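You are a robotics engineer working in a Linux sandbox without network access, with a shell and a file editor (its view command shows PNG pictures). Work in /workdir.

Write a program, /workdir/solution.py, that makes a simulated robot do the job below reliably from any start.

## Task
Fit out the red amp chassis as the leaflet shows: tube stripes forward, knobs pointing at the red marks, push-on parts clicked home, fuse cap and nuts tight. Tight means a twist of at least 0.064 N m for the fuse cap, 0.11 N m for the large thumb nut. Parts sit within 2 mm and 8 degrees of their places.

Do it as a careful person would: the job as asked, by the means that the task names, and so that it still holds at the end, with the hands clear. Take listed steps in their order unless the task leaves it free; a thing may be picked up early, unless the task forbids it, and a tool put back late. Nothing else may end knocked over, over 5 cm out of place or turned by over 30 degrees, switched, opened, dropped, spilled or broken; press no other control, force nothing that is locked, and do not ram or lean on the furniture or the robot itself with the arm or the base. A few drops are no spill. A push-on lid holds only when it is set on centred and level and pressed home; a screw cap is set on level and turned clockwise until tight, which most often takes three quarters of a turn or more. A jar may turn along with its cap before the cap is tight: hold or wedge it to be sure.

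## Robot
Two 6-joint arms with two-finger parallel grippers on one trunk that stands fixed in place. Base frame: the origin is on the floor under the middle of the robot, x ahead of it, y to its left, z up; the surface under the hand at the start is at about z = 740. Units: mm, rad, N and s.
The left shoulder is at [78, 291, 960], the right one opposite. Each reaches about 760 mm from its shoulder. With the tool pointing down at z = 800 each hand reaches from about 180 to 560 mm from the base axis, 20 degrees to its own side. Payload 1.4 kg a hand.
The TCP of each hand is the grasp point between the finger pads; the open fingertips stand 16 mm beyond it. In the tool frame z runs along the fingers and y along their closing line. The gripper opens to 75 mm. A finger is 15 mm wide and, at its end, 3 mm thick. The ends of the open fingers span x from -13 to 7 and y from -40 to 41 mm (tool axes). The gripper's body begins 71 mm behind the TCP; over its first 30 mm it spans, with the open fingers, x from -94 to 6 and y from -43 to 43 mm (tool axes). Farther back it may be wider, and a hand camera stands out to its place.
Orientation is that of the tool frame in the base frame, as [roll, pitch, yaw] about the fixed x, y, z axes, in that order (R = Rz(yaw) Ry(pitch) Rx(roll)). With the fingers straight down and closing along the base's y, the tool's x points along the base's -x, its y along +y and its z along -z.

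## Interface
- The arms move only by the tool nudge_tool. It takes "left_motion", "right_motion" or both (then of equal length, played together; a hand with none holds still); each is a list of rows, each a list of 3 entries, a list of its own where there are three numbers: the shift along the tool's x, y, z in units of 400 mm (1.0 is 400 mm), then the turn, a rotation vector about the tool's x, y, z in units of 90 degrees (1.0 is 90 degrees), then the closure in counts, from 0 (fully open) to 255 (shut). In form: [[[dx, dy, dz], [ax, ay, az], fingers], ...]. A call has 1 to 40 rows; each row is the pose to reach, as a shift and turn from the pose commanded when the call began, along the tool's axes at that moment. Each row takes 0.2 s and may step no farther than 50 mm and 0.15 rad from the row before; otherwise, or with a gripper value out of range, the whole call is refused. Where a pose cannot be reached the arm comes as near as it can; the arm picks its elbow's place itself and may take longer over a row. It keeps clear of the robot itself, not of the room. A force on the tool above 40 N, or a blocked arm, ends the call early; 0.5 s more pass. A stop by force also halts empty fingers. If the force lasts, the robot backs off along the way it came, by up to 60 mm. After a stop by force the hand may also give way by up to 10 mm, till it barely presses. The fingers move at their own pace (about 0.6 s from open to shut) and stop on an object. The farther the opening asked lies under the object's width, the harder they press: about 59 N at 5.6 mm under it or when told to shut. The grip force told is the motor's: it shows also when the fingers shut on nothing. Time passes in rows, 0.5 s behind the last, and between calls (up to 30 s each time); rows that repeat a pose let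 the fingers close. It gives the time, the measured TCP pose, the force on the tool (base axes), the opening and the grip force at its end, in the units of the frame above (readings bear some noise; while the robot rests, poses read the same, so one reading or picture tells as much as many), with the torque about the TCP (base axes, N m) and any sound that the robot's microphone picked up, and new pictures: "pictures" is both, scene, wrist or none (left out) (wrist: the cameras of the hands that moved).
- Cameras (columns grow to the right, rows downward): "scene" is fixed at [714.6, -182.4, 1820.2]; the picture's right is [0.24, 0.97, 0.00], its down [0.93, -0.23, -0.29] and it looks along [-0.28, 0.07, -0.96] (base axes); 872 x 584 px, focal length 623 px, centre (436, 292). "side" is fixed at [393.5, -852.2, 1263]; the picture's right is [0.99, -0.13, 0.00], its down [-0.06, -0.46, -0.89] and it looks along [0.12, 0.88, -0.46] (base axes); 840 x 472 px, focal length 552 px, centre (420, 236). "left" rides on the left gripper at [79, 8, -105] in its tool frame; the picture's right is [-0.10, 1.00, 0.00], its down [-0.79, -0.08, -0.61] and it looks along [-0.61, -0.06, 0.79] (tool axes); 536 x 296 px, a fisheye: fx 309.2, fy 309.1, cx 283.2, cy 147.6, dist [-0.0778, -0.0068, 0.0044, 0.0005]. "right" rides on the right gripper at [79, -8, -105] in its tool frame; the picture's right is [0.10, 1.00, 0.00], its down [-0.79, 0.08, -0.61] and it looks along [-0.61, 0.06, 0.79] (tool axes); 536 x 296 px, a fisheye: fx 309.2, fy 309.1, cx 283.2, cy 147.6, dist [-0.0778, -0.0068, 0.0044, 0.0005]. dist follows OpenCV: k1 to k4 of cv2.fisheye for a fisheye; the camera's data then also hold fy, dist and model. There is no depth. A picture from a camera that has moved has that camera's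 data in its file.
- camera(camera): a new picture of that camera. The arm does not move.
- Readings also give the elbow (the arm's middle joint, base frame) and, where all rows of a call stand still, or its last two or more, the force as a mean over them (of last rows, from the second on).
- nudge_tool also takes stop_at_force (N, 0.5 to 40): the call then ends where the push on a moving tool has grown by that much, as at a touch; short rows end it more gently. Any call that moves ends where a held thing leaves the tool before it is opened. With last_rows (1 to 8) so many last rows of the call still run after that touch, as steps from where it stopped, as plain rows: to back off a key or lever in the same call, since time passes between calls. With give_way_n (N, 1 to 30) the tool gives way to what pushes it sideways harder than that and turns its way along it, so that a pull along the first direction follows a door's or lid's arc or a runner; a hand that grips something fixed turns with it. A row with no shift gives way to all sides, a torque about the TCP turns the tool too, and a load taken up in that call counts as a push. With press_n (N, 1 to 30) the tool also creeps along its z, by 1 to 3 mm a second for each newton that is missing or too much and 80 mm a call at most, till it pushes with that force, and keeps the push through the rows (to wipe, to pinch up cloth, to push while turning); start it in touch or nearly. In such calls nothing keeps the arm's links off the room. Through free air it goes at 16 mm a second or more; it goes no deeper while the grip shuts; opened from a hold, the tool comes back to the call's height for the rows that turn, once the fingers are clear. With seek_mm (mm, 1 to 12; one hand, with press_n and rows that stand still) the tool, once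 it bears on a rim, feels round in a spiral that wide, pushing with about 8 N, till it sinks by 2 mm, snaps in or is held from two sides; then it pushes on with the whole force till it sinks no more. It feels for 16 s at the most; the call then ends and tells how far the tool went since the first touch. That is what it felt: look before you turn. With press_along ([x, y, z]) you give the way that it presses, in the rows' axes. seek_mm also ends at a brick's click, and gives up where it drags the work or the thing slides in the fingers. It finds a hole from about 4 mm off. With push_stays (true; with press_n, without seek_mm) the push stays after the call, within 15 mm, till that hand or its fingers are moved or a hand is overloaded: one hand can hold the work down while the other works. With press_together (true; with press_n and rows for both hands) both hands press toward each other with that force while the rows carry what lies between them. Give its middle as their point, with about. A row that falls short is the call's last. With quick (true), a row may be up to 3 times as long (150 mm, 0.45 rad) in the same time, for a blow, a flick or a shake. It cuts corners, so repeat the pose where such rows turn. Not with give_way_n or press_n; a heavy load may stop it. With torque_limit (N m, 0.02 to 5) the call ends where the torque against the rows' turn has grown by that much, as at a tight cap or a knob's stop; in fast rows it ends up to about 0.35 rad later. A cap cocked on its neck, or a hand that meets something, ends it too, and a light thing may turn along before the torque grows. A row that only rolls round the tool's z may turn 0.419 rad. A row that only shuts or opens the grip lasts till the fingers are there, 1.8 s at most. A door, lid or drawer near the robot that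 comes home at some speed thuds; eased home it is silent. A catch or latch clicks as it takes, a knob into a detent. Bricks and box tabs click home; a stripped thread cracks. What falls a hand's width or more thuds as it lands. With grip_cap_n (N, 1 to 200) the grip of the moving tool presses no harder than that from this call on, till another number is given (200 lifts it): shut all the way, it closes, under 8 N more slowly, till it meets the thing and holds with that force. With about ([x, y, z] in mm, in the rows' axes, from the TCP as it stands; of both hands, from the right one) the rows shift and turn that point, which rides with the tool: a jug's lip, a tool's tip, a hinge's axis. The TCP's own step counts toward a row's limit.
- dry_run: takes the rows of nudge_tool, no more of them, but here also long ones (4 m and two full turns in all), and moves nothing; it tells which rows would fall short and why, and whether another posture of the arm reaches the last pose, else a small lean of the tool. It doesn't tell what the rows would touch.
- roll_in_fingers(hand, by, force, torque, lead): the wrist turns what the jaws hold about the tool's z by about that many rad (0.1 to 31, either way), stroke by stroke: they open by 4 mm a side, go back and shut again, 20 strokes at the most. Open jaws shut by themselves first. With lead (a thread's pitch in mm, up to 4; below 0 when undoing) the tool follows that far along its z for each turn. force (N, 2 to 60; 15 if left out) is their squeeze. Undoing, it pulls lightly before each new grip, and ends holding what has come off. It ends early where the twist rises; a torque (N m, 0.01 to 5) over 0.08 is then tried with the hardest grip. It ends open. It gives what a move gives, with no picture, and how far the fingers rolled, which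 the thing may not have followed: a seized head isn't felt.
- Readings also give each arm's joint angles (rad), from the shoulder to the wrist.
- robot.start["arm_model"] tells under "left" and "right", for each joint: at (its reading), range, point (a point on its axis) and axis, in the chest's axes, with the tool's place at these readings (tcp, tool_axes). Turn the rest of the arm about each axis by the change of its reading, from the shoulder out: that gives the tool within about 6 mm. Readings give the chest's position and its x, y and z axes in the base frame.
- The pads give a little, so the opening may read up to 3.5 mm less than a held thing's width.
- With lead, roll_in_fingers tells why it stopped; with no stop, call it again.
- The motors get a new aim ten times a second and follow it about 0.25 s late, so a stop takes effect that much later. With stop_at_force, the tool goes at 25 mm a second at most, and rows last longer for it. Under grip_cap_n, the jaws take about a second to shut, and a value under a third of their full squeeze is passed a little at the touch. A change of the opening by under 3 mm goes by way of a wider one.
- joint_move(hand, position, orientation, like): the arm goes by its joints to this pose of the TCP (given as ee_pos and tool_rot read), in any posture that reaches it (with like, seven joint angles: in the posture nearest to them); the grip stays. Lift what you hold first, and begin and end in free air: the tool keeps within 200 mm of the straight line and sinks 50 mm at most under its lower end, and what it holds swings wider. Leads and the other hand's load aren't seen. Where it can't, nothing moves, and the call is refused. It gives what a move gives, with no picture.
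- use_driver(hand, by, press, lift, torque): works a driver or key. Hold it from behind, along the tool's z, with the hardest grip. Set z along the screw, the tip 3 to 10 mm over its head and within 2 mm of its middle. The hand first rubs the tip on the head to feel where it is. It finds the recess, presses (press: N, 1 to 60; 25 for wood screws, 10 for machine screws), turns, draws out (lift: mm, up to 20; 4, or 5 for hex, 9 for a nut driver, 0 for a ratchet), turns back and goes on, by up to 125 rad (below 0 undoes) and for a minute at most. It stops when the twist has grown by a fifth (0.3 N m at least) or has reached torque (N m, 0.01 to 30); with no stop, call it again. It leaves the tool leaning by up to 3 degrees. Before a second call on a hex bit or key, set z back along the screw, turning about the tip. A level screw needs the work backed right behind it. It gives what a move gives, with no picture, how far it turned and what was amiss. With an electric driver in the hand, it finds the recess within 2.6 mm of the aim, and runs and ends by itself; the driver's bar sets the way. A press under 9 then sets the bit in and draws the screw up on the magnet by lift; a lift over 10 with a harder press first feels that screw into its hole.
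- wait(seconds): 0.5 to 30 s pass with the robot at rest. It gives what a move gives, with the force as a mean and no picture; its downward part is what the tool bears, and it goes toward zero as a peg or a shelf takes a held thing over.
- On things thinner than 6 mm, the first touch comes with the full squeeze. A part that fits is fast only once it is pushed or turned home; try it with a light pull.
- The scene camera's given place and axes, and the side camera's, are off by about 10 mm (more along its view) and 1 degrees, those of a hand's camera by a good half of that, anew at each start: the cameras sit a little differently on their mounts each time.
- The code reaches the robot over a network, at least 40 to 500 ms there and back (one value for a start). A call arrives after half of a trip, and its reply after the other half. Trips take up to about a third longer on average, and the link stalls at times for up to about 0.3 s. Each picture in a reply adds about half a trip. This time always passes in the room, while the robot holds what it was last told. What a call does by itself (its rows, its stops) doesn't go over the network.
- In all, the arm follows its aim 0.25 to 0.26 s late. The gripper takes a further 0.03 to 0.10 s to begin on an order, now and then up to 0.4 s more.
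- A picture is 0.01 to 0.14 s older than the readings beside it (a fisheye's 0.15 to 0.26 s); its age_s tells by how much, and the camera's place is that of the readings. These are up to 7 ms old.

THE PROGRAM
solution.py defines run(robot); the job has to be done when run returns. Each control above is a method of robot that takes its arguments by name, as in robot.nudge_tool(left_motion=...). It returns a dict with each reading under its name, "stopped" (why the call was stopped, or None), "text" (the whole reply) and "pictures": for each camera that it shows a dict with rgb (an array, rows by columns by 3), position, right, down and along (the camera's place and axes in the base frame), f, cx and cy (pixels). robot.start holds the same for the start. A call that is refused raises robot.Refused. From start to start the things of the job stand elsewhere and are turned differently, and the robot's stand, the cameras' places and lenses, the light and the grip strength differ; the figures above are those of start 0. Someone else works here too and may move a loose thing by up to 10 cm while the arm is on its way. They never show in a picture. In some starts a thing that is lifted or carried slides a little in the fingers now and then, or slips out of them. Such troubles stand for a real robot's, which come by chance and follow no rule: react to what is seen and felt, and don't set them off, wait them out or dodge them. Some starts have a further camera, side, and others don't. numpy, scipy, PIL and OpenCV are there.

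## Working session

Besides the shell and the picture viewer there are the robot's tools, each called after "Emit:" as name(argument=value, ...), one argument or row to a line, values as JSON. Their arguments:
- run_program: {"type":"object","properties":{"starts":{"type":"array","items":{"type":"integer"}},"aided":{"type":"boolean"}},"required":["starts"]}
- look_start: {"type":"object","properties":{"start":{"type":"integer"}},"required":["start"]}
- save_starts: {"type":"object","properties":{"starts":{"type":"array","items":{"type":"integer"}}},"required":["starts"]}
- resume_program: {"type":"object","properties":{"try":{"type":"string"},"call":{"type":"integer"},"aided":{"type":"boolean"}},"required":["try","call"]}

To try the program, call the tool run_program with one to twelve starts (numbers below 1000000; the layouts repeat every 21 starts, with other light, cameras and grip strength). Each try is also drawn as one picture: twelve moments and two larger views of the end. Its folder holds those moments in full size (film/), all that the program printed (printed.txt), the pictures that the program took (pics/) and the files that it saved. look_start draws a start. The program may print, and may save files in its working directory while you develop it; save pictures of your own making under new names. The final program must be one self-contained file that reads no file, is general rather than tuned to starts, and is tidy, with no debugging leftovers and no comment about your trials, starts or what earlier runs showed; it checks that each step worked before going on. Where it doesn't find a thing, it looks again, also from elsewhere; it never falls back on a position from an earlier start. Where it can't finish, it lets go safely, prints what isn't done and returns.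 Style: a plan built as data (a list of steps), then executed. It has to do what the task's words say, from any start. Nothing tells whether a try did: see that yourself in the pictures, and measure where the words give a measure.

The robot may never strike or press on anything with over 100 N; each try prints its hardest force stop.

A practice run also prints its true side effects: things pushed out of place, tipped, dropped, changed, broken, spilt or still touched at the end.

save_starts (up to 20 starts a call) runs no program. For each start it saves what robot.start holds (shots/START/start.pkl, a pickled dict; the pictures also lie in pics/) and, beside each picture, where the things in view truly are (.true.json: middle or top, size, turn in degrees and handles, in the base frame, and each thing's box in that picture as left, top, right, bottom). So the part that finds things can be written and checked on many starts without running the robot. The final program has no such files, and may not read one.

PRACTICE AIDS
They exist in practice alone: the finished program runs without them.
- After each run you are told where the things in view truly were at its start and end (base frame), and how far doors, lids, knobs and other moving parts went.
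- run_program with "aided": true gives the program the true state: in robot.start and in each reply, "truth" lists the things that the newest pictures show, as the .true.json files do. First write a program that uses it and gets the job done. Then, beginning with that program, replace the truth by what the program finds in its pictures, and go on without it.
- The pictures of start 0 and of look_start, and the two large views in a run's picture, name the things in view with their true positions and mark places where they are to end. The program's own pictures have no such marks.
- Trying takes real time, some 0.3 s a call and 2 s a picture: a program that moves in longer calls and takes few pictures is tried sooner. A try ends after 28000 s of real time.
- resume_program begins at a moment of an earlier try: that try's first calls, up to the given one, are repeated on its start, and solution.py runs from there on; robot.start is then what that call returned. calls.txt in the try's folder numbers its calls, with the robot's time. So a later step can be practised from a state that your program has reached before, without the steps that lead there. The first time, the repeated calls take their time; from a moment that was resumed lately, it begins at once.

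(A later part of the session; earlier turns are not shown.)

```bash
cd /workdir && ls && wc -l src/* dev/*.py && ls runs | tail -5
```

```text
dev
pics
runs
shots
solution.py
src
start0
tools
v
   182 src/p1_geometry.py
   233 src/p2_pictures.py
   273 src/p3_shapes.py
   186 src/p4_world.py
   226 src/p5_arm.py
   280 src/p6_planning.py
   312 src/p7_finding.py
   284 src/p8_looking.py
   328 src/p9_fitting.py
    11 dev/an1.py
    13 dev/an10.py
    47 dev/an11.py
    26 dev/an12.py
    22 dev/an13.py
     9 dev/an14.py
    24 dev/an15.py
    28 dev/an2.py
    13 dev/an3.py
    13 dev/an8.py
    12 dev/an8b.py
    19 dev/ba1.py
    51 dev/ba2.py
    58 dev/ba3.py
  2320 dev/core.py
    37 dev/dd.py
    12 dev/de.py
    19 dev/dv.py
    69 dev/e0.py
    26 dev/g0.py
    74 dev/k0.py
    28 dev/m0.py
    32 dev/mock.py
     9 dev/o1.py
     9 dev/o10.py
    11 dev/o11.py
     9 dev/o12.py
    17 dev/o13.py
    21 dev/o2.py
    12 dev/o3.py
     9 dev/o4.py
    15 dev/o5.py
    15 dev/o6.py
     5 dev/o7.py
     9 dev/o8.py
    11 dev/o9.py
    22 dev/rp.py
    14 dev/t1.py
    23 dev/t10.py
     9 dev/t11.py
    11 dev/t12.py
    21 dev/t2.py
     3 dev/t3.py
    17 dev/t4.py
    23 dev/t5.py
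    19 dev/t6.py
    56 dev/t7.py
    22 dev/t8.py
    31 dev/t9.py
    65 dev/x0.py
    90 dev/x10.py
    18 dev/x11.py
    35 dev/x9.py
    88 dev/xa.py
    30 dev/xb.py
  6016 total
013_start20
013_start24
013_start51
013_start52
014_start8
```

```bash
cd /workdir && cat src/p9_fitting.py
```

```text
# ---------------------------------------------------------------- handling and fitting

STILL = spread(1e-3, 1e-2)
SNUG, ASKEW = spread((.7, 1.5, .7), (1.3, .5, 1.3)), spread((8, 5, 8), (2.5, 1, 2.5))
SLIPPED = spread((1, 12, 1), (5, .5, 7))


def spiral(radius):
    """Sideways moves that wind outwards and end in the middle."""
    part = np.r_[np.linspace(0, 1, 30), .5, 0]
    return turn(Z, part * 7.5 * np.pi) @ shift(radius * part) @ turn(Z, -part * 7.5 * np.pi)


class Fitter(Lookout):
    """Takes the parts and fits them."""

    def seat(self, step):
        return self.world.chassis.pose @ shift(*step.place)

    def goal(self, step, part):
        """The part's seat or, while its marks are unknown, a stand on which they should face the robot."""
        if part.known:
            return Goal(self.seat(step), step.hover, bool(step.twist))
        arm = min(self.arms, key=lambda arm: length(arm.root()[:3, 3] - part.middle))
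        spot = self.planner.free_spot([arm], part)
        return Goal(spot @ turn(Z, np.arctan2(*(spot - arm.root())[1::-1, 3])))

    def fit(self, step):
        """Do one step of the plan, through as many grips and tries as it takes."""
        part, pictures, holder, tries = None, [], None, 0
        for _ in range(20):
            try:
                if not holder:
                    if not (part in self.world.parts and part.middle[Z] > DECK and self.on_seat(step, part, 15)):
                        part = self.find(step.kind, part, pictures)
                    pictures, move = [], self.planner.plan_pick(part, self.goal(step, part))
                    holder, tries = move.arm, 2 * (move.target is None)
                    self.pick(part, move, step.hover if part.middle[Z] > DECK else 30)
                move = self.planner.plan_carry(holder, self.goal(step, part), tries < 2)
                if move.final and part.known:
                    if self.hover(holder, move.target, step.hover):
                        tries += 1
                        self.insert(holder, step, move.target, 3.5 + 1.5 * tries)
                        step.fasten(self, holder, step, move.target)
                        return self.check(holder, step, part)
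                elif self.hover(holder, move.target, 20):
                    pictures, holder = [self.set_down(holder, move.target)], None
            except Trouble as trouble:
                print(f"{step.name}: {trouble}")
                holder = self.recover(holder, step)
        raise Lost(f"the {step.name} does not go on")

    def on_seat(self, step, part, reach):
        return length((part.pose - self.seat(step))[:3, 3]) < reach

    def recover(self, arm, step):
        """Get clear after some trouble. Gives the arm if it still holds its part."""
        if not (arm and arm.part):
            return None
        if self.holds(arm) and step.twist and length((arm.pose() @ arm.held - self.seat(step))[:3, 3]) < step.rims[0] - 2:
            self.release(arm)
        elif self.holds(arm):
            height = (arm.pose() @ arm.held - self.seat(step))[Z, 3]
            self.rise(arm, step.hover - height if height > -15 else 20)
            return arm
        else:
            arm.part.pose = arm.pose() @ arm.held
            self.world.parts.remove(arm.part)
            arm.part = None
        return None

    # -- taking and putting down

    @staticmethod
    def holds(arm):
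        return arm.opening > min(.55 * arm.width, arm.width - 4.5)

    def pick(self, part, move, lift):
        arm, kind = move.arm, part.shape
        self.go(arm, self.planner.standoff(arm, part.pose @ move.grasp, move.width + move.room), move.width + move.room + 1)
        picture, others = self.look(arm), [other for other in self.world.parts if other is not part]
        cov = resting_spread(part, 1.5, 1.2, .7)
        pose, score = best_near([Scan(picture, self.world, others, part.middle)], kind, part.pose, cov)
        if score < .15 * kind.least and not part.missed:
            part.missed.append(np.eye(4))
            raise Trouble("it is no longer where it was")
        part.pose = pose
        refine(part, [picture], self.world, cov)
        arm.slide(part.pose @ move.grasp)
        arm.settle(part.pose @ move.grasp, .8, gently=True)
        arm.shut(kind.squeeze)
        arm.width, arm.taken = move.width, part.pose
        if not self.holds(arm) or arm.opening > move.width + 3:
            part.missed.append(part.pose @ move.grasp)
            self.let_go(arm, move.width + move.room)
            raise Trouble("the fingers did not close on it as they should")
        arm.part, arm.held, arm.width = part, squared(kind, inverse(arm.pose()) @ part.pose), min(move.width, arm.opening + 2)
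        part.doubt(2 if upright(part.pose) else 6)
        self.rise(arm, lift)
        self.look_at_held(arm, SNUG if move.target is not None else ASKEW)

    def look_at_held(self, arm, cov=SNUG):
        """Measure how the part lies in the hand, where it may have slid."""
        if not self.holds(arm):
            raise Trouble("it has slipped out of the fingers")
        part, picture, kind = arm.part, self.look(arm), arm.part.shape
        tool = picture.pose @ inverse(arm.mount)
        scan = Scan(picture, self.world, [other for other in self.world.parts if other is not part], part.middle)
        covs = [recast(each, inverse(arm.held) @ shift(z=5)) + spread((0, 0, 6 * (kind is KNOB)), 0) for each in (cov, cov + SLIPPED)]
        (near, score), (far, more) = (best_near([scan], kind, part.pose, each) for each in covs)
        part.pose = far if more > 1.25 * score + .3 * kind.least else near
        picture.cov = STILL
        refine(part, [picture], self.world, covs[0])
        arm.held = inverse(tool) @ part.pose

    def hover(self, arm, target, height):
        """Bring the held part over a target and look at both. Tells whether it lies in the hand as was thought."""
        held = arm.held
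        self.go(arm, shift(z=height) @ target @ inverse(held))
        self.look_at_held(arm)
        change = untwist(inverse(held) @ arm.held)
        return length(change[:3]) < 10 * DEG and length(change[3:]) < 8

    def set_down(self, arm, target):
        """Stand or lay the held part on the bench. Gives a picture of it there."""
        part, hand = arm.part, target @ inverse(arm.held)
        arm.slide(shift(z=7) @ hand)
        arm.settle(shift(z=6) @ hand, 1)
        arm.slide(shift(z=-4) @ hand, speed=3)
        self.release(arm, TIGHT_ROOM + 1)
        part.pose, part.missed = put_down(part.shape, shift(*(part.pose - target)[:2, 3]) @ target), []
        part.doubt(2 if upright(target) else 10)
        return self.look(arm)

    def release(self, arm, room=FINGER_ROOM):
        arm.relax()
        arm.part.pose, arm.part = arm.pose() @ arm.held, None
        self.let_go(arm, arm.width + room)

    def let_go(self, arm, opening):
        arm.open_to(opening)
        arm.slide(self.planner.standoff(arm, arm.pose(), opening))

    # -- fitting

    def height(self, arm, step):
        """How far the held part's underside still is over its seat."""
        hull = step.kind.hull
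        return carry(arm.pose() @ arm.held, hull[hull[:, Z] == 0])[:, Z].max() - step.place[Z]

    def insert(self, arm, step, target, radius):
        """Lower the held part into its place, feeling round for the way in at each rim."""
        hand, arm.clicked = target @ inverse(arm.held), False
        for rim in step.rims:
            arm.slide(shift(z=rim + 5) @ hand)
            arm.settle(shift(z=rim + 3.5) @ hand)
            arm.slide(shift(z=rim - 5) @ hand, speed=3)
            for _ in range(3 if step.kind is GUARD else 1):
                arm.send(arm.solve(spiral(radius) @ shift(z=rim - 5) @ hand))
                arm.slide(shift(z=max(rim - 12, -2)) @ hand, speed=3)
                inside = self.play(arm) < 5 if step.twist else self.height(arm, step) < rim - min(rim / 2, 4)
                if inside:
                    break
            else:
                if step.kind.hole and rim == step.rims[0]:
                    arm.part.odds = arm.part.odds - (3, 0)
                raise Trouble("it does not find its way in")

    def play(self, arm):
        """How far the hand gets when it is pushed 5 mm each way."""
        middle, places = arm.pose_at(arm.aim), []
        for x, y in (5, 0), (-5, 0), (0, 5), (0, -5):
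            arm.send(arm.solve(shift(np.array([.5, 1, 1]) * x, np.array([.5, 1, 1]) * y) @ middle))
            places.append(arm.pose()[:2, 3])
        arm.send(arm.solve(middle) + SHAKE_DECAY[3:, None] * SHAKE)
        return max(length(places[0] - places[1]), length(places[2] - places[3]))

    def push_home(self, arm, point):
        """Press ever harder till something clicks."""
        for force in (4, 8, 14, 20):
            arm.press([arm.aim] * 2, point, force)
            if arm.clicked:
                break
        arm.send(arm.aim)
        return arm.clicked

    def click(self, arm, step, target):
        if not self.push_home(arm, target[:3, 3]):
            arm.part.doubt(25)
            raise Trouble("it does not click home")
        self.release(arm)

    def click_from_above(self, arm, step, target):
        """For a part that the fingers cannot take all the way: let go and press on its top."""
        self.release(arm)
        tips = hand_balls(0, 0)[:, :3]
        hand = framed(arm.pose()[:3, :3], (0, 0, 0))
        lowest = carry(hand, tips[tips[:, Z] > 15])
        tip = np.average(lowest, 0, np.exp(-lowest[:, Z]))
        hand = shift(*target[:3, 3] - tip + (0, 0, step.kind.height)) @ hand
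        if not arm.clicked:
            arm.shut(20)
            arm.slide(shift(z=20) @ hand, shift(z=8) @ hand)
            arm.settle(shift(z=7) @ hand)
            arm.slide(shift(z=-3) @ hand, speed=2)
            self.push_home(arm, target[:3, 3])
            arm.slide(shift(z=30) @ hand)
        if not arm.clicked:
            raise Trouble("it does not click home")

    def leave(self, arm, step, target):
        """For a part that only rests in its place."""
        arm.press([arm.aim] * 2, target[:3, 3], 3)
        if step.kind is GUARD:
            self.look_at_held(arm)
        if self.height(arm, step) > 4:
            raise Trouble("it does not go all the way down")
        self.release(arm)

    def screw(self, arm, step, target):
        """Turn the part clockwise, stroke by stroke, with so light a grip that the fingers slip once it is tight."""
        kind, grasp, height = step.kind, inverse(arm.held), self.height(arm, step)
        angles = np.arange(-40, 41) * 5 * DEG
        costs = self.planner.pose_costs(arm, target @ turn(Z, angles) @ grasp, arm.width, arm.part, 8)
        free = costs < costs[37:41].min() + 4
        first = angles[40 + np.cumprod(free[41:]).sum()]
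        last = angles[40 - max(np.cumprod(free[39::-1]).sum(), 4)]
        first, angle = min(first, last + 170 * DEG), 0
        last = max(last, first - 170 * DEG)
        squeeze, twists = step.twist / (.72 * kind.radius / 1000), []

        def sweep(start, end):
            return arm.solve(shift(z=height) @ target @ turn(Z, np.linspace(start, end, int(abs(end - start) / .125) + 2)) @ grasp)

        for _ in range(int(11 * 2 * np.pi / (first - last))):
            arm.shut(squeeze)
            rows = sweep(angle, last)
            arm.press([*rows, rows[-1], rows[-1]], target[:3, 3], 3)
            twists.append(arm.reading[arm.hand + "_wrist_torque"][Z])
            excess = np.array(twists[-2:]) - np.median(twists[:5])
            if len(twists) > 4 and excess.min() > 1.25 * step.twist:
                return self.release(arm)
            if len(twists) > 4 and excess.min() > .5 * step.twist:
                squeeze = min(squeeze * 1.2, 35)
            height, angle = max(height - .8 * (angle - last) / (2 * np.pi), 0), first
            arm.open_to(arm.width + 8)
            arm.send(np.vstack([sweep(last, first), sweep(first, first)[0] + SHAKE_DECAY[3:, None] * SHAKE]))
        arm.shut(squeeze)
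        raise Trouble("it does not get tight")

    def check(self, arm, step, part):
        """Look whether the part sits in its place and faces the right way."""
        kind, seat, world = step.kind, self.seat(step), self.world
        if kind.keyed:
            part.pose, part.odds, pictures = seat, np.zeros(len(part.odds)), [self.look(arm)]
            part.odds[np.r_[-4:5] % len(part.odds)] = 1.5
            cov = recast(spread((.4, .2, .4), (1, 1, 2.5)) + spread((2.5, 0, 0) if kind is GUARD else (0, 0, 8 * (kind is KNOB)), 0),
                         shift(*kind.middle))
            for count in (2, 3, 4):
                pictures.append(self.look_closely(arm, part, pictures))
                others = [other for other in world.parts if other is not part]
                scans = [Scan(picture, world, others, part.middle) for picture in pictures]
                part.pose, score = best_near(scans, kind, part.pose, cov)
                refine(part, pictures[-1 - (count == 2):], world, cov)
                if part.within(5) > .8:
                    break
            off = inverse(seat) @ part.pose
            turned = abs(wrapped(heading(off) * 2) / 2 if kind is GUARD else heading(off))
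            if not part.known or turned > 5.5 * DEG or carry(off, kind.hull[kind.hull[:, Z] == 0])[:, Z].max() > 4.5:
                raise Trouble("it does not sit as the leaflet shows")
        part.pose, part.fitted = seat, True

    def finish(self):
        """Put down whatever is held and take the hands away."""
        for arm in self.arms:
            if arm.part and self.holds(arm):
                target = self.planner.plan_carry(arm, Goal(self.planner.free_spot([arm], arm.part)), False).target
                self.go(arm, shift(z=20) @ target @ inverse(arm.held))
                self.set_down(arm, target)
        self.park()


# ---------------------------------------------------------------- the plan

@dataclass
class Step:
    name: str
    kind: Kind
    place: tuple          # of the part's origin on the chassis
    hover: float          # from how far over that place it is lowered
    rims: tuple           # at which heights it has to find its way in
    fasten: object
    twist: float = 0      # in N m, at which it is tight


PLAN = [
    Step("first preamp tube", PREAMP, (TUBE_ROW, NOVALS[1], 810.3), 23, (9,), Fitter.click),
    Step("second preamp tube", PREAMP, (TUBE_ROW, NOVALS[0], 810.3), 23, (9,), Fitter.click),
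    Step("first shield", SHIELD, (TUBE_ROW, NOVALS[1], DECK), 74, (55, 11.7), Fitter.click),
    Step("second shield", SHIELD, (TUBE_ROW, NOVALS[0], DECK), 74, (55, 11.7), Fitter.click),
    Step("rectifier", RECTIFIER, (TUBE_ROW, OCTALS[2], 806.5), 29, (15.5,), Fitter.click),
    Step("first power tube", POWER, (TUBE_ROW, OCTALS[0], 806.5), 29, (15.5,), Fitter.click),
    Step("second power tube", POWER, (TUBE_ROW, OCTALS[1], 806.5), 29, (15.5,), Fitter.click),
    Step("first knob", KNOB, (PANEL_ROW, SHAFTS[2], 807), 26, (13,), Fitter.click),
    Step("second knob", KNOB, (PANEL_ROW, SHAFTS[1], 807), 26, (13,), Fitter.click),
    Step("third knob", KNOB, (PANEL_ROW, SHAFTS[0], 807), 26, (13,), Fitter.click),
    Step("fuse", FUSE, (PANEL_ROW, FUSE_HOLDER, 805), 32, (19,), Fitter.leave),
    Step("pilot jewel", JEWEL, (PANEL_ROW, LAMP, 807.5), 20, (7,), Fitter.click_from_above),
    Step("fuse cap", CAP, (PANEL_ROW, FUSE_HOLDER, 818), 31, (6,), Fitter.screw, .064),
    Step("guard", GUARD, (TUBE_ROW, np.mean(POSTS), 914.5), 25, (9.5,), Fitter.leave),
    Step("first thumb nut", NUT, (TUBE_ROW, POSTS[0], 925.5), 21, (7.5,), Fitter.screw, .11),
    Step("second thumb nut", NUT, (TUBE_ROW, POSTS[1], 925.5), 21, (7.5,), Fitter.screw, .11),
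]


def run(robot):
    fitter, left = Fitter(robot, [step.kind for step in PLAN]), list(PLAN)
    try:
        fitter.begin()
        while left:
            fitter.fit(left[0])
            print("fitted:", left.pop(0).name)
    except (Lost, Trouble, robot.Refused) as reason:
        print(f"Stopped: {reason}. Not done: {', '.join(step.name for step in left)}.")
    try:
        fitter.finish()
    except (Trouble, robot.Refused) as reason:
        print(f"Could not clear the hands: {reason}.")
```

```bash
cd /workdir && cat src/p5_arm.py src/p8_looking.py
```

```text
# ---------------------------------------------------------------- the arms

SHAKE = np.array([1, 1, -1.3, 1.5, 2, 3]) * DEG
SHAKE_DECAY = np.array([.6, -.5, .4, -.3, .23, -.16, .1, -.06, 0])
JOINT_PLAY = np.array([.15, .06, .08, .15, .2, .3]) * DEG
ARM_ERRORS = np.r_[np.array([1.5, .8, .8, 2.5, 2.5, 3]) * DEG, 30, 30, 2.5]
STAND_LEAN = turn(Y, -.84 * DEG)
OPEN = 75


def finger_edges(opening):
    samples = []
    for side in (1, -1):
        corners = np.array([(6, 23.2, -49.4), (6, 7.3, -11), (6, 2.55, 16), (6, 0, 16), (-6.9, 0, 16), (-38, 0, -28)])
        corners = (corners + (0, opening / 2 + .33, 0)) * (1, side, 1)
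        for first, inward, step in ((0, (0, -side, 0), 4), (1, (0, -side, 0), 3.4), (2, (0, 0, -1), .9),
                                    (3, (0, side, 0), 4), (4, (1, 0, 0), 4)):
            samples.append(straight(corners[first], corners[first + 1], inward, "finger", "behind", step))
    return np.vstack(samples)


class Arm:
    """One arm. Its joint angles are the true ones: the readings plus offsets that the pictures show."""

    def __init__(self, robot, hand, world):
        self.robot, self.hand, self.world, self.side = robot, hand, world, SIDE[hand]
        self.reading = robot.start
        self.command = self.read_pose()
        self.closure = round(255 * (1 - min(self.opening, OPEN) / OPEN))
        self.errors, self.errors_cov = np.zeros(15), np.diag(np.r_[ARM_ERRORS, np.zeros(6)] ** 2)
        self.finger_mount, self.mount_cov, self.mount_found = CAMERA[hand], spread(.4, 5), False
        self.sightings = []
        self.local = np.eye(4)
        self.bias = np.zeros(6)
        self.aim = self.joints()
        self.part = self.held = self.width = self.taken = None
        self.clicked = False

    # -- where it is

    def read_pose(self):
        axes = Rotation.from_euler("xyz", self.reading[self.hand + "_tool_rot"]).as_matrix()
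        return framed(axes, self.reading[self.hand + "_ee_pos"] - SHOULDER[self.hand])

    @property
    def opening(self):
        return self.reading[self.hand + "_opening"]

    @property
    def mount(self):
        return self.finger_mount @ twist(self.errors[9:])

    def root(self, errors=None):
        return self.world.base @ shift(*SHOULDER[self.hand] + (self.errors if errors is None else errors)[6:9]) @ STAND_LEAN

    def offsets(self, q):
        return self.errors[:6] + sag(q)

    def joints(self, read_pose=None):
        read = backward(self.read_pose() if read_pose is None else read_pose)
        return read + self.offsets(read)

    def pose_at(self, q):
        return self.local @ self.root() @ forward(q)

    def pose(self):
        return self.pose_at(self.joints())

    def solve(self, poses):
        return backward(inverse(self.local @ self.root()) @ poses)

    def leeway(self, q):
        return np.minimum(leeway(q), leeway(q - self.errors[:6]))

    # -- its camera

    def picture(self):
        """A new picture, with the camera where the joints put it and the fingers masked."""
        now = self.read_pose()
        for _ in range(3):
            picture = Picture(self.robot.camera(camera=self.hand)["pictures"][self.hand])
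            before, now = now, shift(*-SHOULDER[self.hand]) @ picture.told @ inverse(CAMERA[self.hand])
            if length((now - before)[:3, 3]) < 1.2:
                break
        picture.joints = backward(now) + sag(backward(now))
        pose = self.camera_at(picture.joints, self.errors)
        slopes = np.transpose([untwist(inverse(pose) @ self.camera_at(picture.joints, self.errors + step))
                               for step in np.eye(15) * 1e-5]) * 1e5
        picture.play = slopes[:, :6] * JOINT_PLAY ** 2 @ slopes[:, :6].T + spread(.06, .4)
        picture.assume(pose, picture.play + 2 * slopes @ self.errors_cov @ slopes.T)
        self.cover_fingers(picture)
        return picture

    def camera_at(self, q, errors):
        return self.root(errors) @ forward(q + errors[:6]) @ self.finger_mount @ twist(errors[9:])

    def cover_fingers(self, picture):
        half = self.opening / 2
        pieces = [[(x, y, -71) for x in (-94, 8) for y in np.linspace(-45, 45, 7)] + [(8, y, -101) for y in (-45, 0, 45)]]
        for side in (1, -1):
            for corners in (PAD[[0, 1, 2, 6]], PAD[2:]):
                rim = np.linspace(corners, np.roll(corners, -1, 0), 6).reshape(-1, 2)
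                pieces.append([(x, side * (half + y), z) for x, z in rim for y in (0, finger_thickness(z))])
        for piece in pieces:
            pixels = picture.project(carry(inverse(self.mount), piece))
            cv2.fillConvexPoly(picture.covered, cv2.convexHull(np.round(pixels).astype(np.int32)), 1)
        picture.covered = cv2.dilate(picture.covered, np.ones((7, 7), np.uint8))

    def find_mount(self):
        """Find how the camera sits on the hand from the outline of the open fingers."""
        picture = Picture(self.robot.camera(camera=self.hand)["pictures"][self.hand])
        fingers = Body(Fixture(finger_edges(self.opening), []), np.eye(4), spread(1e-3, 1e-2))
        picture.assume(CAMERA[self.hand], spread(.4, 6))
        steps = np.arange(-15, 15.1, 1.5)
        mounts = CAMERA[self.hand] @ shift(*grid(steps, steps, np.arange(-21, 22, 3)).T)
        picture.pose = mounts[picture.agreement(fingers.shape.samples, inverse(mounts)).argmax()]
        [(count, good)] = adjust(picture, [fingers])
        self.mount_found = good > .3 * count
        if self.mount_found:
            self.finger_mount, self.mount_cov = picture.pose, picture.cov + spread(.05, .3)
        return self.mount_found

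    def learn(self, picture):
        """Refit the arm's errors with one more picture whose camera pose has been measured."""
        pose, information = picture.evidence()
        weight = np.linalg.inv(np.linalg.cholesky(np.linalg.inv(information) + picture.play))
        self.sightings.append((picture.joints, pose, weight))
        joints, poses, weights = (np.array(column) for column in zip(*self.sightings))
        mount_weight = np.linalg.inv(np.linalg.cholesky(self.mount_cov))

        def misses(errors):
            seen = weights @ untwist(inverse(self.camera_at(joints, errors)) @ poses)[..., None]
            return np.r_[seen.ravel(), errors[:9] / ARM_ERRORS, mount_weight @ errors[9:]]

        fit = least_squares(misses, self.errors, loss="soft_l1", f_scale=2, x_scale="jac")
        self.aim = self.aim + (fit.x - self.errors)[:6]
        self.errors, self.errors_cov = fit.x, np.linalg.inv(fit.jac.T @ fit.jac)

    def anchor(self, picture):
        """Until the next long move, take the hand to be where this picture shows it."""
        self.local = picture.pose @ inverse(self.camera_at(picture.joints, self.errors))

    # -- moving it

    def take(self, reply):
        self.reading = reply
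        self.clicked |= bool(re.search(r"heard:.*(snap|click)", reply["text"]))
        if reply["stopped"]:
            self.command, self.bias = self.read_pose(), np.zeros(6)
            self.aim = self.joints()
            raise Trouble(reply["stopped"])

    def send(self, rows, push=0, **options):
        """Go through rows of joint angles, 0.2 s each; push is added to them to press with."""
        rows = np.reshape(rows, (-1, 6))
        poses = [self.command]
        for pose in forward(rows + push + self.bias - self.offsets(rows)):
            step = untwist(inverse(poses[-1]) @ pose)
            count = int(max(length(step[:3]) / .14, length(step[3:]) / 48)) + 1
            poses += list(poses[-1] @ twist(np.linspace(0, step, count + 1)[1:-1])) + [pose]
        for first in range(1, len(poses), 40):
            batch = np.array(poses[first:first + 40])
            motion = [[(step[3:] / 400).tolist(), (step[:3] / (90 * DEG)).tolist(), self.closure]
                      for step in untwist(inverse(self.command) @ batch)]
            self.command, self.aim = batch[-1], rows[-1]
            self.take(self.robot.nudge_tool(**{self.hand + "_motion": motion}, pictures="none", **options))

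    def synchronise(self):
        """Make the commanded pose a known one."""
        position, angles = self.reading[self.hand + "_ee_pos"], self.reading[self.hand + "_tool_rot"]
        self.command = self.read_pose()
        try:
            self.take(self.robot.joint_move(hand=self.hand, position=list(position), orientation=list(angles)))
        except self.robot.Refused:
            self.send(self.aim + SHAKE_DECAY[:, None] * SHAKE)
            self.command = self.read_pose()
        self.aim = self.joints(self.command)

    def follow(self, path, speed=40):
        """Go along a dense path of joint angles, at up to speed mm a row, starting and stopping gently."""
        poses = forward(path)
        steps = untwist(inverse(poses[:-1]) @ poses[1:])
        way = np.r_[0, np.cumsum(np.maximum(length(steps[:, 3:]), 330 * length(steps[:, :3])) + 1e-6)]
        marks = np.linspace(0, way[-1], 200)
        pace = np.minimum(speed, 3 + np.sqrt(14 * np.minimum(marks, way[-1] - marks)))
        clock = np.r_[0, np.cumsum(np.diff(marks) / pace[1:])]
        stops = np.interp(np.linspace(0, clock[-1], int(clock[-1]) + 2)[1:], clock, marks)
        self.send(np.transpose([np.interp(stops, way, angles) for angles in path.T]))

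    def line(self, start, end):
        """The joint angles along a straight line of the tool."""
        step = untwist(inverse(start) @ end)
        count = int(max(length(step[3:]) / 5, length(step[:3]) / .03)) + 2
        return self.solve(start @ twist(np.linspace(0, step, count)))

    def slide(self, *poses, speed=12):
        """Move the tool in straight lines through poses."""
        poses = [self.pose_at(self.aim), *poses]
        self.follow(np.vstack([self.line(*pair) for pair in zip(poses, poses[1:])]), speed)

    def settle(self, pose, tolerance=.6, gently=False):
        """Come to rest on a pose, shaking the friction out of the joints."""
        q = self.solve(pose)
        for _ in range(3):
            self.send(q + SHAKE_DECAY[3 * gently:, None] * SHAKE)
            miss = untwist(inverse(self.pose()) @ pose)
            if length(miss[3:]) < tolerance and length(miss[:3]) < .5 * DEG:
                break
            self.bias += np.clip(.85 * (q - self.joints()), -DEG, DEG)

    def press(self, rows, point, force):
        """Go through rows of joint angles while pressing down at a point."""
        root, rows = inverse(self.local @ self.root()), np.array(rows)
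        self.send(rows, joint_torques(rows, carry(root, [point])[0], root[:3, :3] @ (0, 0, -force)) / STIFFNESS)

    def relax(self):
        """Stop pushing on whatever the hand touches."""
        self.send(self.joints())

    def open_to(self, opening):
        self.closure = int(np.clip(255 * (1 - opening / OPEN), 0, 255))
        self.send(self.aim, grip_cap_n=200)

    def shut(self, squeeze):
        self.closure = 255
        self.send([self.aim] * 3, grip_cap_n=squeeze)
# ---------------------------------------------------------------- looking

# Views for the left arm, mirrored for the right: the place looked at, its distance, the hand's yaw and pitch.
CHASSIS_VIEWS = [((-50, 90, DECK), 320, 0, 10), ((-50, 60, DECK), 290, -70, 15), ((-50, 60, DECK), 270, -30, 30),
                 ((-40, 200, DECK), 300, 40, 10)]
VIEWS = grid((140, 170, 205, 245, 285, 330), np.arange(-150, 151, 15), np.arange(-30, 51, 10), (.12, .28))
PARK = np.array([1.3, -.1, 1.8, 1.3, 0, 0])
DRIFT = spread((0, 0, .02), (.06, .06, 0))
OVER_ALL_PARTS = BOARD + RECTIFIER.height + 15


def sight(cameras, points):
    """How well each hand camera's pose shows each point, beside the open fingers."""
    x, y, z = np.moveaxis(np.float32(carry(inverse(cameras), points)), -1, 0)
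    across, down = np.abs(x) / np.maximum(z, 1), y / np.maximum(z, 1)
    behind_fingers = (across < .6) & (down > np.where(across > .15, -.14, .2))
    return ((across < 1) & (np.abs(down) < .44) & ~behind_fingers) * np.minimum(270 ** 2 / (x * x + y * y + z * z), 1)


class Lookout:
    """Moves the cameras and keeps the world up to date."""

    def __init__(self, robot, kinds):
        self.robot, self.world, self.kinds = robot, World(), kinds
        self.arms = [Arm(robot, hand, self.world) for hand in SIDE]
        self.planner = Planner(self.world, self.arms)
        self.rng = np.random.default_rng(0)
        self.busy = None

    def go(self, arm, target, opening=None):
        """Take an arm to a pose or to joint angles by a clear way, after parking the other one. The fingers narrow first, or widen last."""
        if self.busy not in (None, arm):
            self.park()
        self.busy, arm.local = arm, np.eye(4)
        q = arm.solve(target) if target.ndim == 2 else target
        if arm.leeway(q) < -.01:
            raise Blocked("out of reach")
        if opening and opening < arm.opening - 1:
            arm.open_to(opening)
        path = self.planner.route(arm, q)
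        arm.bias = np.zeros(6)
        arm.follow(path, 30 if arm.part else 40)
        if opening and opening > arm.opening + 1.5:
            arm.open_to(opening)

    def park(self):
        if self.busy:
            self.go(self.busy, PARK * (self.busy.side, 1, 1, 1, 1, 1))
            self.busy = None

    def overview(self, first=False):
        """A picture of the scene camera, fitted to the board and the chassis."""
        world, picture = self.world, Picture(self.robot.camera(camera="scene")["pictures"]["scene"])
        if first:
            world.chassis.pose = shift(490)
            slide_roughly([picture], world.chassis, 220, 8, 8)
            board = Body(world.board.shape, world.chassis.pose, None)
            slide_roughly([picture], board, 120, 6, 5)
            self.scene_pose = inverse(board.pose) @ picture.told
            world.chassis.pose = inverse(board.pose) @ world.chassis.pose
        picture.assume(self.scene_pose, spread(1.5, 15))
        counts = adjust(picture, [world.chassis, world.board], (8, 6, 4, 3, 2, 2), world.hidden)
        if first and any(good < .3 * count for count, good in counts):
            raise Trouble("the chassis and its board are not clear in the picture")
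        self.scene_pose = picture.pose
        return picture

    def begin(self):
        """Park both arms, find the bench and the easel, learn each arm's errors, and find the parts."""
        world = self.world
        for arm in self.arms:
            arm.synchronise()
            arm.follow(np.linspace(arm.aim, PARK * (arm.side, 1, 1, 1, 1, 1), 30))
        pictures = [self.overview(first=True)]
        yaw = turn(Z, heading(pictures[0].pose @ inverse(pictures[0].told)))
        world.base = world.trunk.pose = shift(*(pictures[0].pose - yaw @ pictures[0].told)[:2, 3]) @ yaw
        for arm in self.arms:
            pictures += self.calibrate(arm)
            if arm is self.arms[0]:
                world.easel.pose = shift(230)
                slide_roughly([pictures[0], pictures[1], pictures[-1]], world.easel, 170, 26, 7)
                world.others = [world.easel]
            self.explore(arm, bench_tiles(), pictures)
        self.sort_out(pictures, bench_tiles())

    def calibrate(self, arm):
        """Pictures of the chassis from several sides, from which the arm learns its errors."""
        pictures = []
        for count, (place, distance, yaw, pitch) in enumerate(2 * CHASSIS_VIEWS):
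            if count >= len(CHASSIS_VIEWS) and len(arm.sightings) >= 3:
                break
            poses = self.viewpoints(arm, np.multiply(place, (1, arm.side, 1)))
            misfit = np.abs((VIEWS - (distance, yaw * arm.side + 20 * (count > 3), pitch, .12)) / (40, 25, 15, .1)).sum(1)
            self.go_to_best(arm, poses, np.where(self.usable(arm, poses, 25 if len(arm.sightings) > 2 else 60), -misfit, -NEVER))
            if arm.mount_found or arm.find_mount():
                pictures.append(self.look(arm))
        if len(arm.sightings) < 3:
            raise Lost(f"the {arm.hand} camera does not make out the chassis")
        return pictures

    def viewpoints(self, arm, place):
        """For each of VIEWS, the tool pose from which the camera sees a place, just clear of the fingers."""
        distance, yaw, pitch, lower = VIEWS.T
        spots = carry(arm.mount, distance[:, None] * unit(np.c_[0 * lower, -lower, 1 + 0 * lower]))
        return pointing(np.transpose(place), yaw * DEG, pitch * DEG) @ shift(*-spots.T)

    def usable(self, arm, poses, room=18):
        """Which poses are within reach and have room for the open hand."""
        usable = arm.leeway(arm.solve(arm.local @ poses)) > .04
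        usable[usable] = self.world.solids().clearance(poses[usable], hand_balls(OPEN, OPEN), room + 1) > room
        return usable

    def go_to_best(self, arm, poses, merit):
        """Go to the best of some poses to which there is a way, and open the hand."""
        merit = merit - np.abs(arm.solve(poses) - arm.aim).max(1) / 4
        for best in np.argsort(-merit)[:6]:
            try:
                if merit[best] > -NEVER / 2:
                    return self.go(arm, poses[best], OPEN)
            except Blocked:
                continue
        raise Blocked("no place to look from")

    def explore(self, arm, tiles, pictures, most=9):
        """Add pictures till they show the open squares of the bench on this arm's side from several sides."""
        cells = tiles + np.outer(floor_under(tiles) + 10, (0, 0, 1))
        solids = self.world.solids([self.world.floor, *(part for part in self.world.parts if not part.fitted)])
        cells = cells[(solids.distance(cells) > 0) & (cells[:, Y] * arm.side > -TILE)]
        if not len(cells):
            return
        poses = self.viewpoints(arm, self.rng.choice(cells, len(VIEWS)))
        fingers = carry(poses, hand_balls(OPEN, OPEN)[::6, :3])
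        poses = self.rng.permutation(poses[self.usable(arm, poses, 25) & (fingers[..., Z].min(1) > OVER_ALL_PARTS)])[:300]

        def shown(cameras):
            quality = sight(cameras, cells)
            for row, camera in zip(quality, cameras):
                row[row > 0] *= ~solids.block(cells[row > 0], camera[:3, 3])
            return quality, unit(np.float32(cameras[:, None, :3, 3] - cells))

        offers, directions = shown(poses @ arm.mount)
        fresh = [picture for picture in pictures if picture.fisheye]
        for count in range(most):
            for picture in fresh:
                [quality], [direction] = shown(picture.pose[None])
                offers *= 1 - quality * (.6 + .35 * np.exp(10 * ((directions * direction).sum(-1) - 1)))
            gains = offers.sum(1)
            if count and gains.max(initial=0) < min(4, .12 * len(cells)) or not len(gains):
                return
            self.go_to_best(arm, poses, gains * 4 / gains.max())
            fresh = [self.look(arm)]
            pictures += fresh

    def missing(self):
        kinds = [*self.kinds, DISH]
        for part in self.world.parts:
            kinds.remove(part.shape)
        return kinds

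    def sort_out(self, pictures, tiles):
        """Find anew the loose parts on some squares of the bench, and any that are missing."""
        world = self.world
        former = [part for part in world.parts if not part.fitted and length(tiles[:, :2] - part.middle[:2]).min() < TILE * .7]
        world.parts = [part for part in world.parts if part not in former]
        found = find_parts([Scan(picture, world, world.parts) for picture in pictures], self.missing(), tiles, former)
        self.take_in(found, former)

    def take_in(self, found, former):
        for part in found:
            for other in former:
                if other.shape is part.shape:
                    part.succeed(other)
        self.world.parts += found

    def search(self, centre=None):
        """Look over the bench again, all of it or round a place."""
        tiles, pictures = bench_tiles(centre, 125), []
        if self.busy:
            self.rise(self.busy, OVER_ALL_PARTS - self.busy.pose()[Z, 3])
        for arm in sorted(self.arms, key=lambda arm: arm is not self.busy):
            self.explore(arm, tiles, pictures)
        self.park()
        self.sort_out([*pictures, self.overview()], tiles)

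    def rise(self, arm, height):
        """Take the hand straight up, as far as it can."""
        path = arm.line(arm.pose(), shift(z=max(height, 0)) @ arm.pose())
        reached = np.cumprod(arm.leeway(path) > min(0, arm.leeway(path[0])) - .005).sum()
        if height > 0 and reached > 1:
            arm.follow(path[:reached], 12)

    def look(self, arm):
        """A picture from the hand's camera, whose pose is fitted to the board and the chassis."""
        world, picture = self.world, arm.picture()
        chassis, learning = world.chassis, len(arm.sightings) < 3
        if arm.part:
            arm.part.pose = picture.pose @ inverse(arm.mount) @ arm.held
        known = chassis.pose, chassis.cov + DRIFT

        def register(search):
            chassis.pose, chassis.cov = known
            picture.assume(picture.guess, picture.guess_cov)
            if search == "chassis":
                chassis.cov = spread((1e-3, 1e-3, 2), (5, 5, 1e-2))
                slide_roughly([picture], chassis, 110, 20, 3)
            elif search:
                aim_roughly(picture, [chassis, world.board], *search)
            counts = adjust(picture, [chassis, world.board], (8, 6, 4, 3, 2, 2)[not search:], world.hidden)
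            count, good = np.sum(counts, 0)
            return good - .35 * count, counts, (picture.pose, picture.cov, chassis.pose, chassis.cov)

        tries = [register((9, 6) if learning else None)]
        (count, good), (others, more) = tries[0][1]
        if good + more < .5 * (count + others) and not learning:
            tries.append(register((1.5, 1.5)))
            if count > 80 and max(counts[0][1] for _, counts, _ in tries) < .35 * count:
                tries.append(register("chassis"))
                tries = tries[:2 + (tries[2][1][0][1] > max(.55 * tries[2][1][0][0], 60))]
        merit, _, result = max(tries, key=lambda entry: entry[0])
        if merit > (30 if learning else 2):
            picture.pose, picture.cov, chassis.pose, chassis.cov = result
            arm.learn(picture)
        else:
            picture.assume(picture.guess, picture.guess_cov)
            chassis.pose, chassis.cov = known
        arm.anchor(picture)
        return picture

    def look_closely(self, arm, part, earlier):
        """A near picture of a part, from another side than the earlier ones and, if possible, facing its marks."""
        poses = self.viewpoints(arm, part.middle)
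        eyes = (poses @ arm.mount)[:, :3, 3]
        views = unit(eyes - part.middle)
        merit = -VIEWS[:, 0] / 70 - np.maximum(part.shape.extent / 2 / VIEWS[:, 0] + VIEWS[:, 3] - .46, 0) * 15
        merit += self.rng.normal(size=len(merit)) / 10 - ((np.arcsin(views[:, Z]) / DEG - 47) / 22) ** 2
        if earlier:
            cosines = views @ unit(np.array([picture.pose[:3, 3] for picture in earlier]) - part.middle).T
            merit += 3 * np.minimum(np.arccos(np.minimum(cosines.max(1), 1)), 1.05)
        if len(part.odds) > 1 and part.within(7) < .9:
            merit += 4 * mark_places(part, eyes)[1] @ part.chances
        best = np.flatnonzero(self.usable(arm, poses))
        best = best[np.argsort(-merit[best])][:150]
        solids, hull = self.world.solids([part]), carry(part.pose, part.shape.hull[::len(part.shape.hull) // 25])
        hull[:, Z] = np.maximum(hull[:, Z], floor_under(hull) + 2)
        self.go_to_best(arm, poses[best], merit[best] - [6 * solids.block(hull, eye).mean() for eye in eyes[best]])
        return self.look(arm)

    def inspect(self, part, pictures=(), strictness=1):
        """Measure a loose part from near by. Gives it as it was found, or nothing if it is not there."""
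        world, kind, pictures, centre = self.world, part.shape, list(pictures), part.middle
        arm = min(self.arms, key=lambda arm: length(arm.root()[:3, 3] - centre) - 60 * (arm is self.busy))
        near = [other for other in world.parts if length(other.middle - centre) < 45 and not other.fitted and other.shape is not DISH]
        for count in (2, 3):
            while len(pictures) < count:
                pictures.append(self.look_closely(arm, part, pictures))
            rest = [other for other in world.parts if other not in near]
            found = find_parts([Scan(picture, world, rest, centre) for picture in pictures], [other.shape for other in near],
                               bench_tiles(centre, 32), near)
            same = min((other for other in found if other.shape is kind), key=lambda other: length(other.middle - centre), default=None)
            if same and same.score > 1.6 * kind.least and length(same.middle - centre) < 15:
                break
        world.parts = rest
        self.take_in([other for other in found if other.score > other.shape.least * strictness], near)
        if same not in world.parts:
            return None
        refine(same, pictures, world, resting_spread(same, 3, 2, .8))
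        for _ in range(2):
            if not same.known:
                pictures.append(self.look_closely(arm, same, pictures))
                refine(same, pictures[-1:], world, same.cov)
        return same

    def find(self, kind, favourite=None, pictures=()):
        """A loose part of this kind, freshly measured: the favourite, or else the one that is easiest to take."""
        place = favourite and favourite.middle
        for attempt in range(6):
            parts = [part for part in self.world.parts if part.shape is kind and not part.fitted]
            if parts and (attempt or favourite in (None, *parts)):
                part = favourite if favourite in parts else min(parts, key=self.planner.effort)
                place, part = part.middle, self.inspect(part, pictures if part is favourite else (), .9 ** attempt)
                if part:
                    return part
            self.search(None if attempt in (2, 4) else place)
        raise Lost(f"cannot find a {kind.name}")
```

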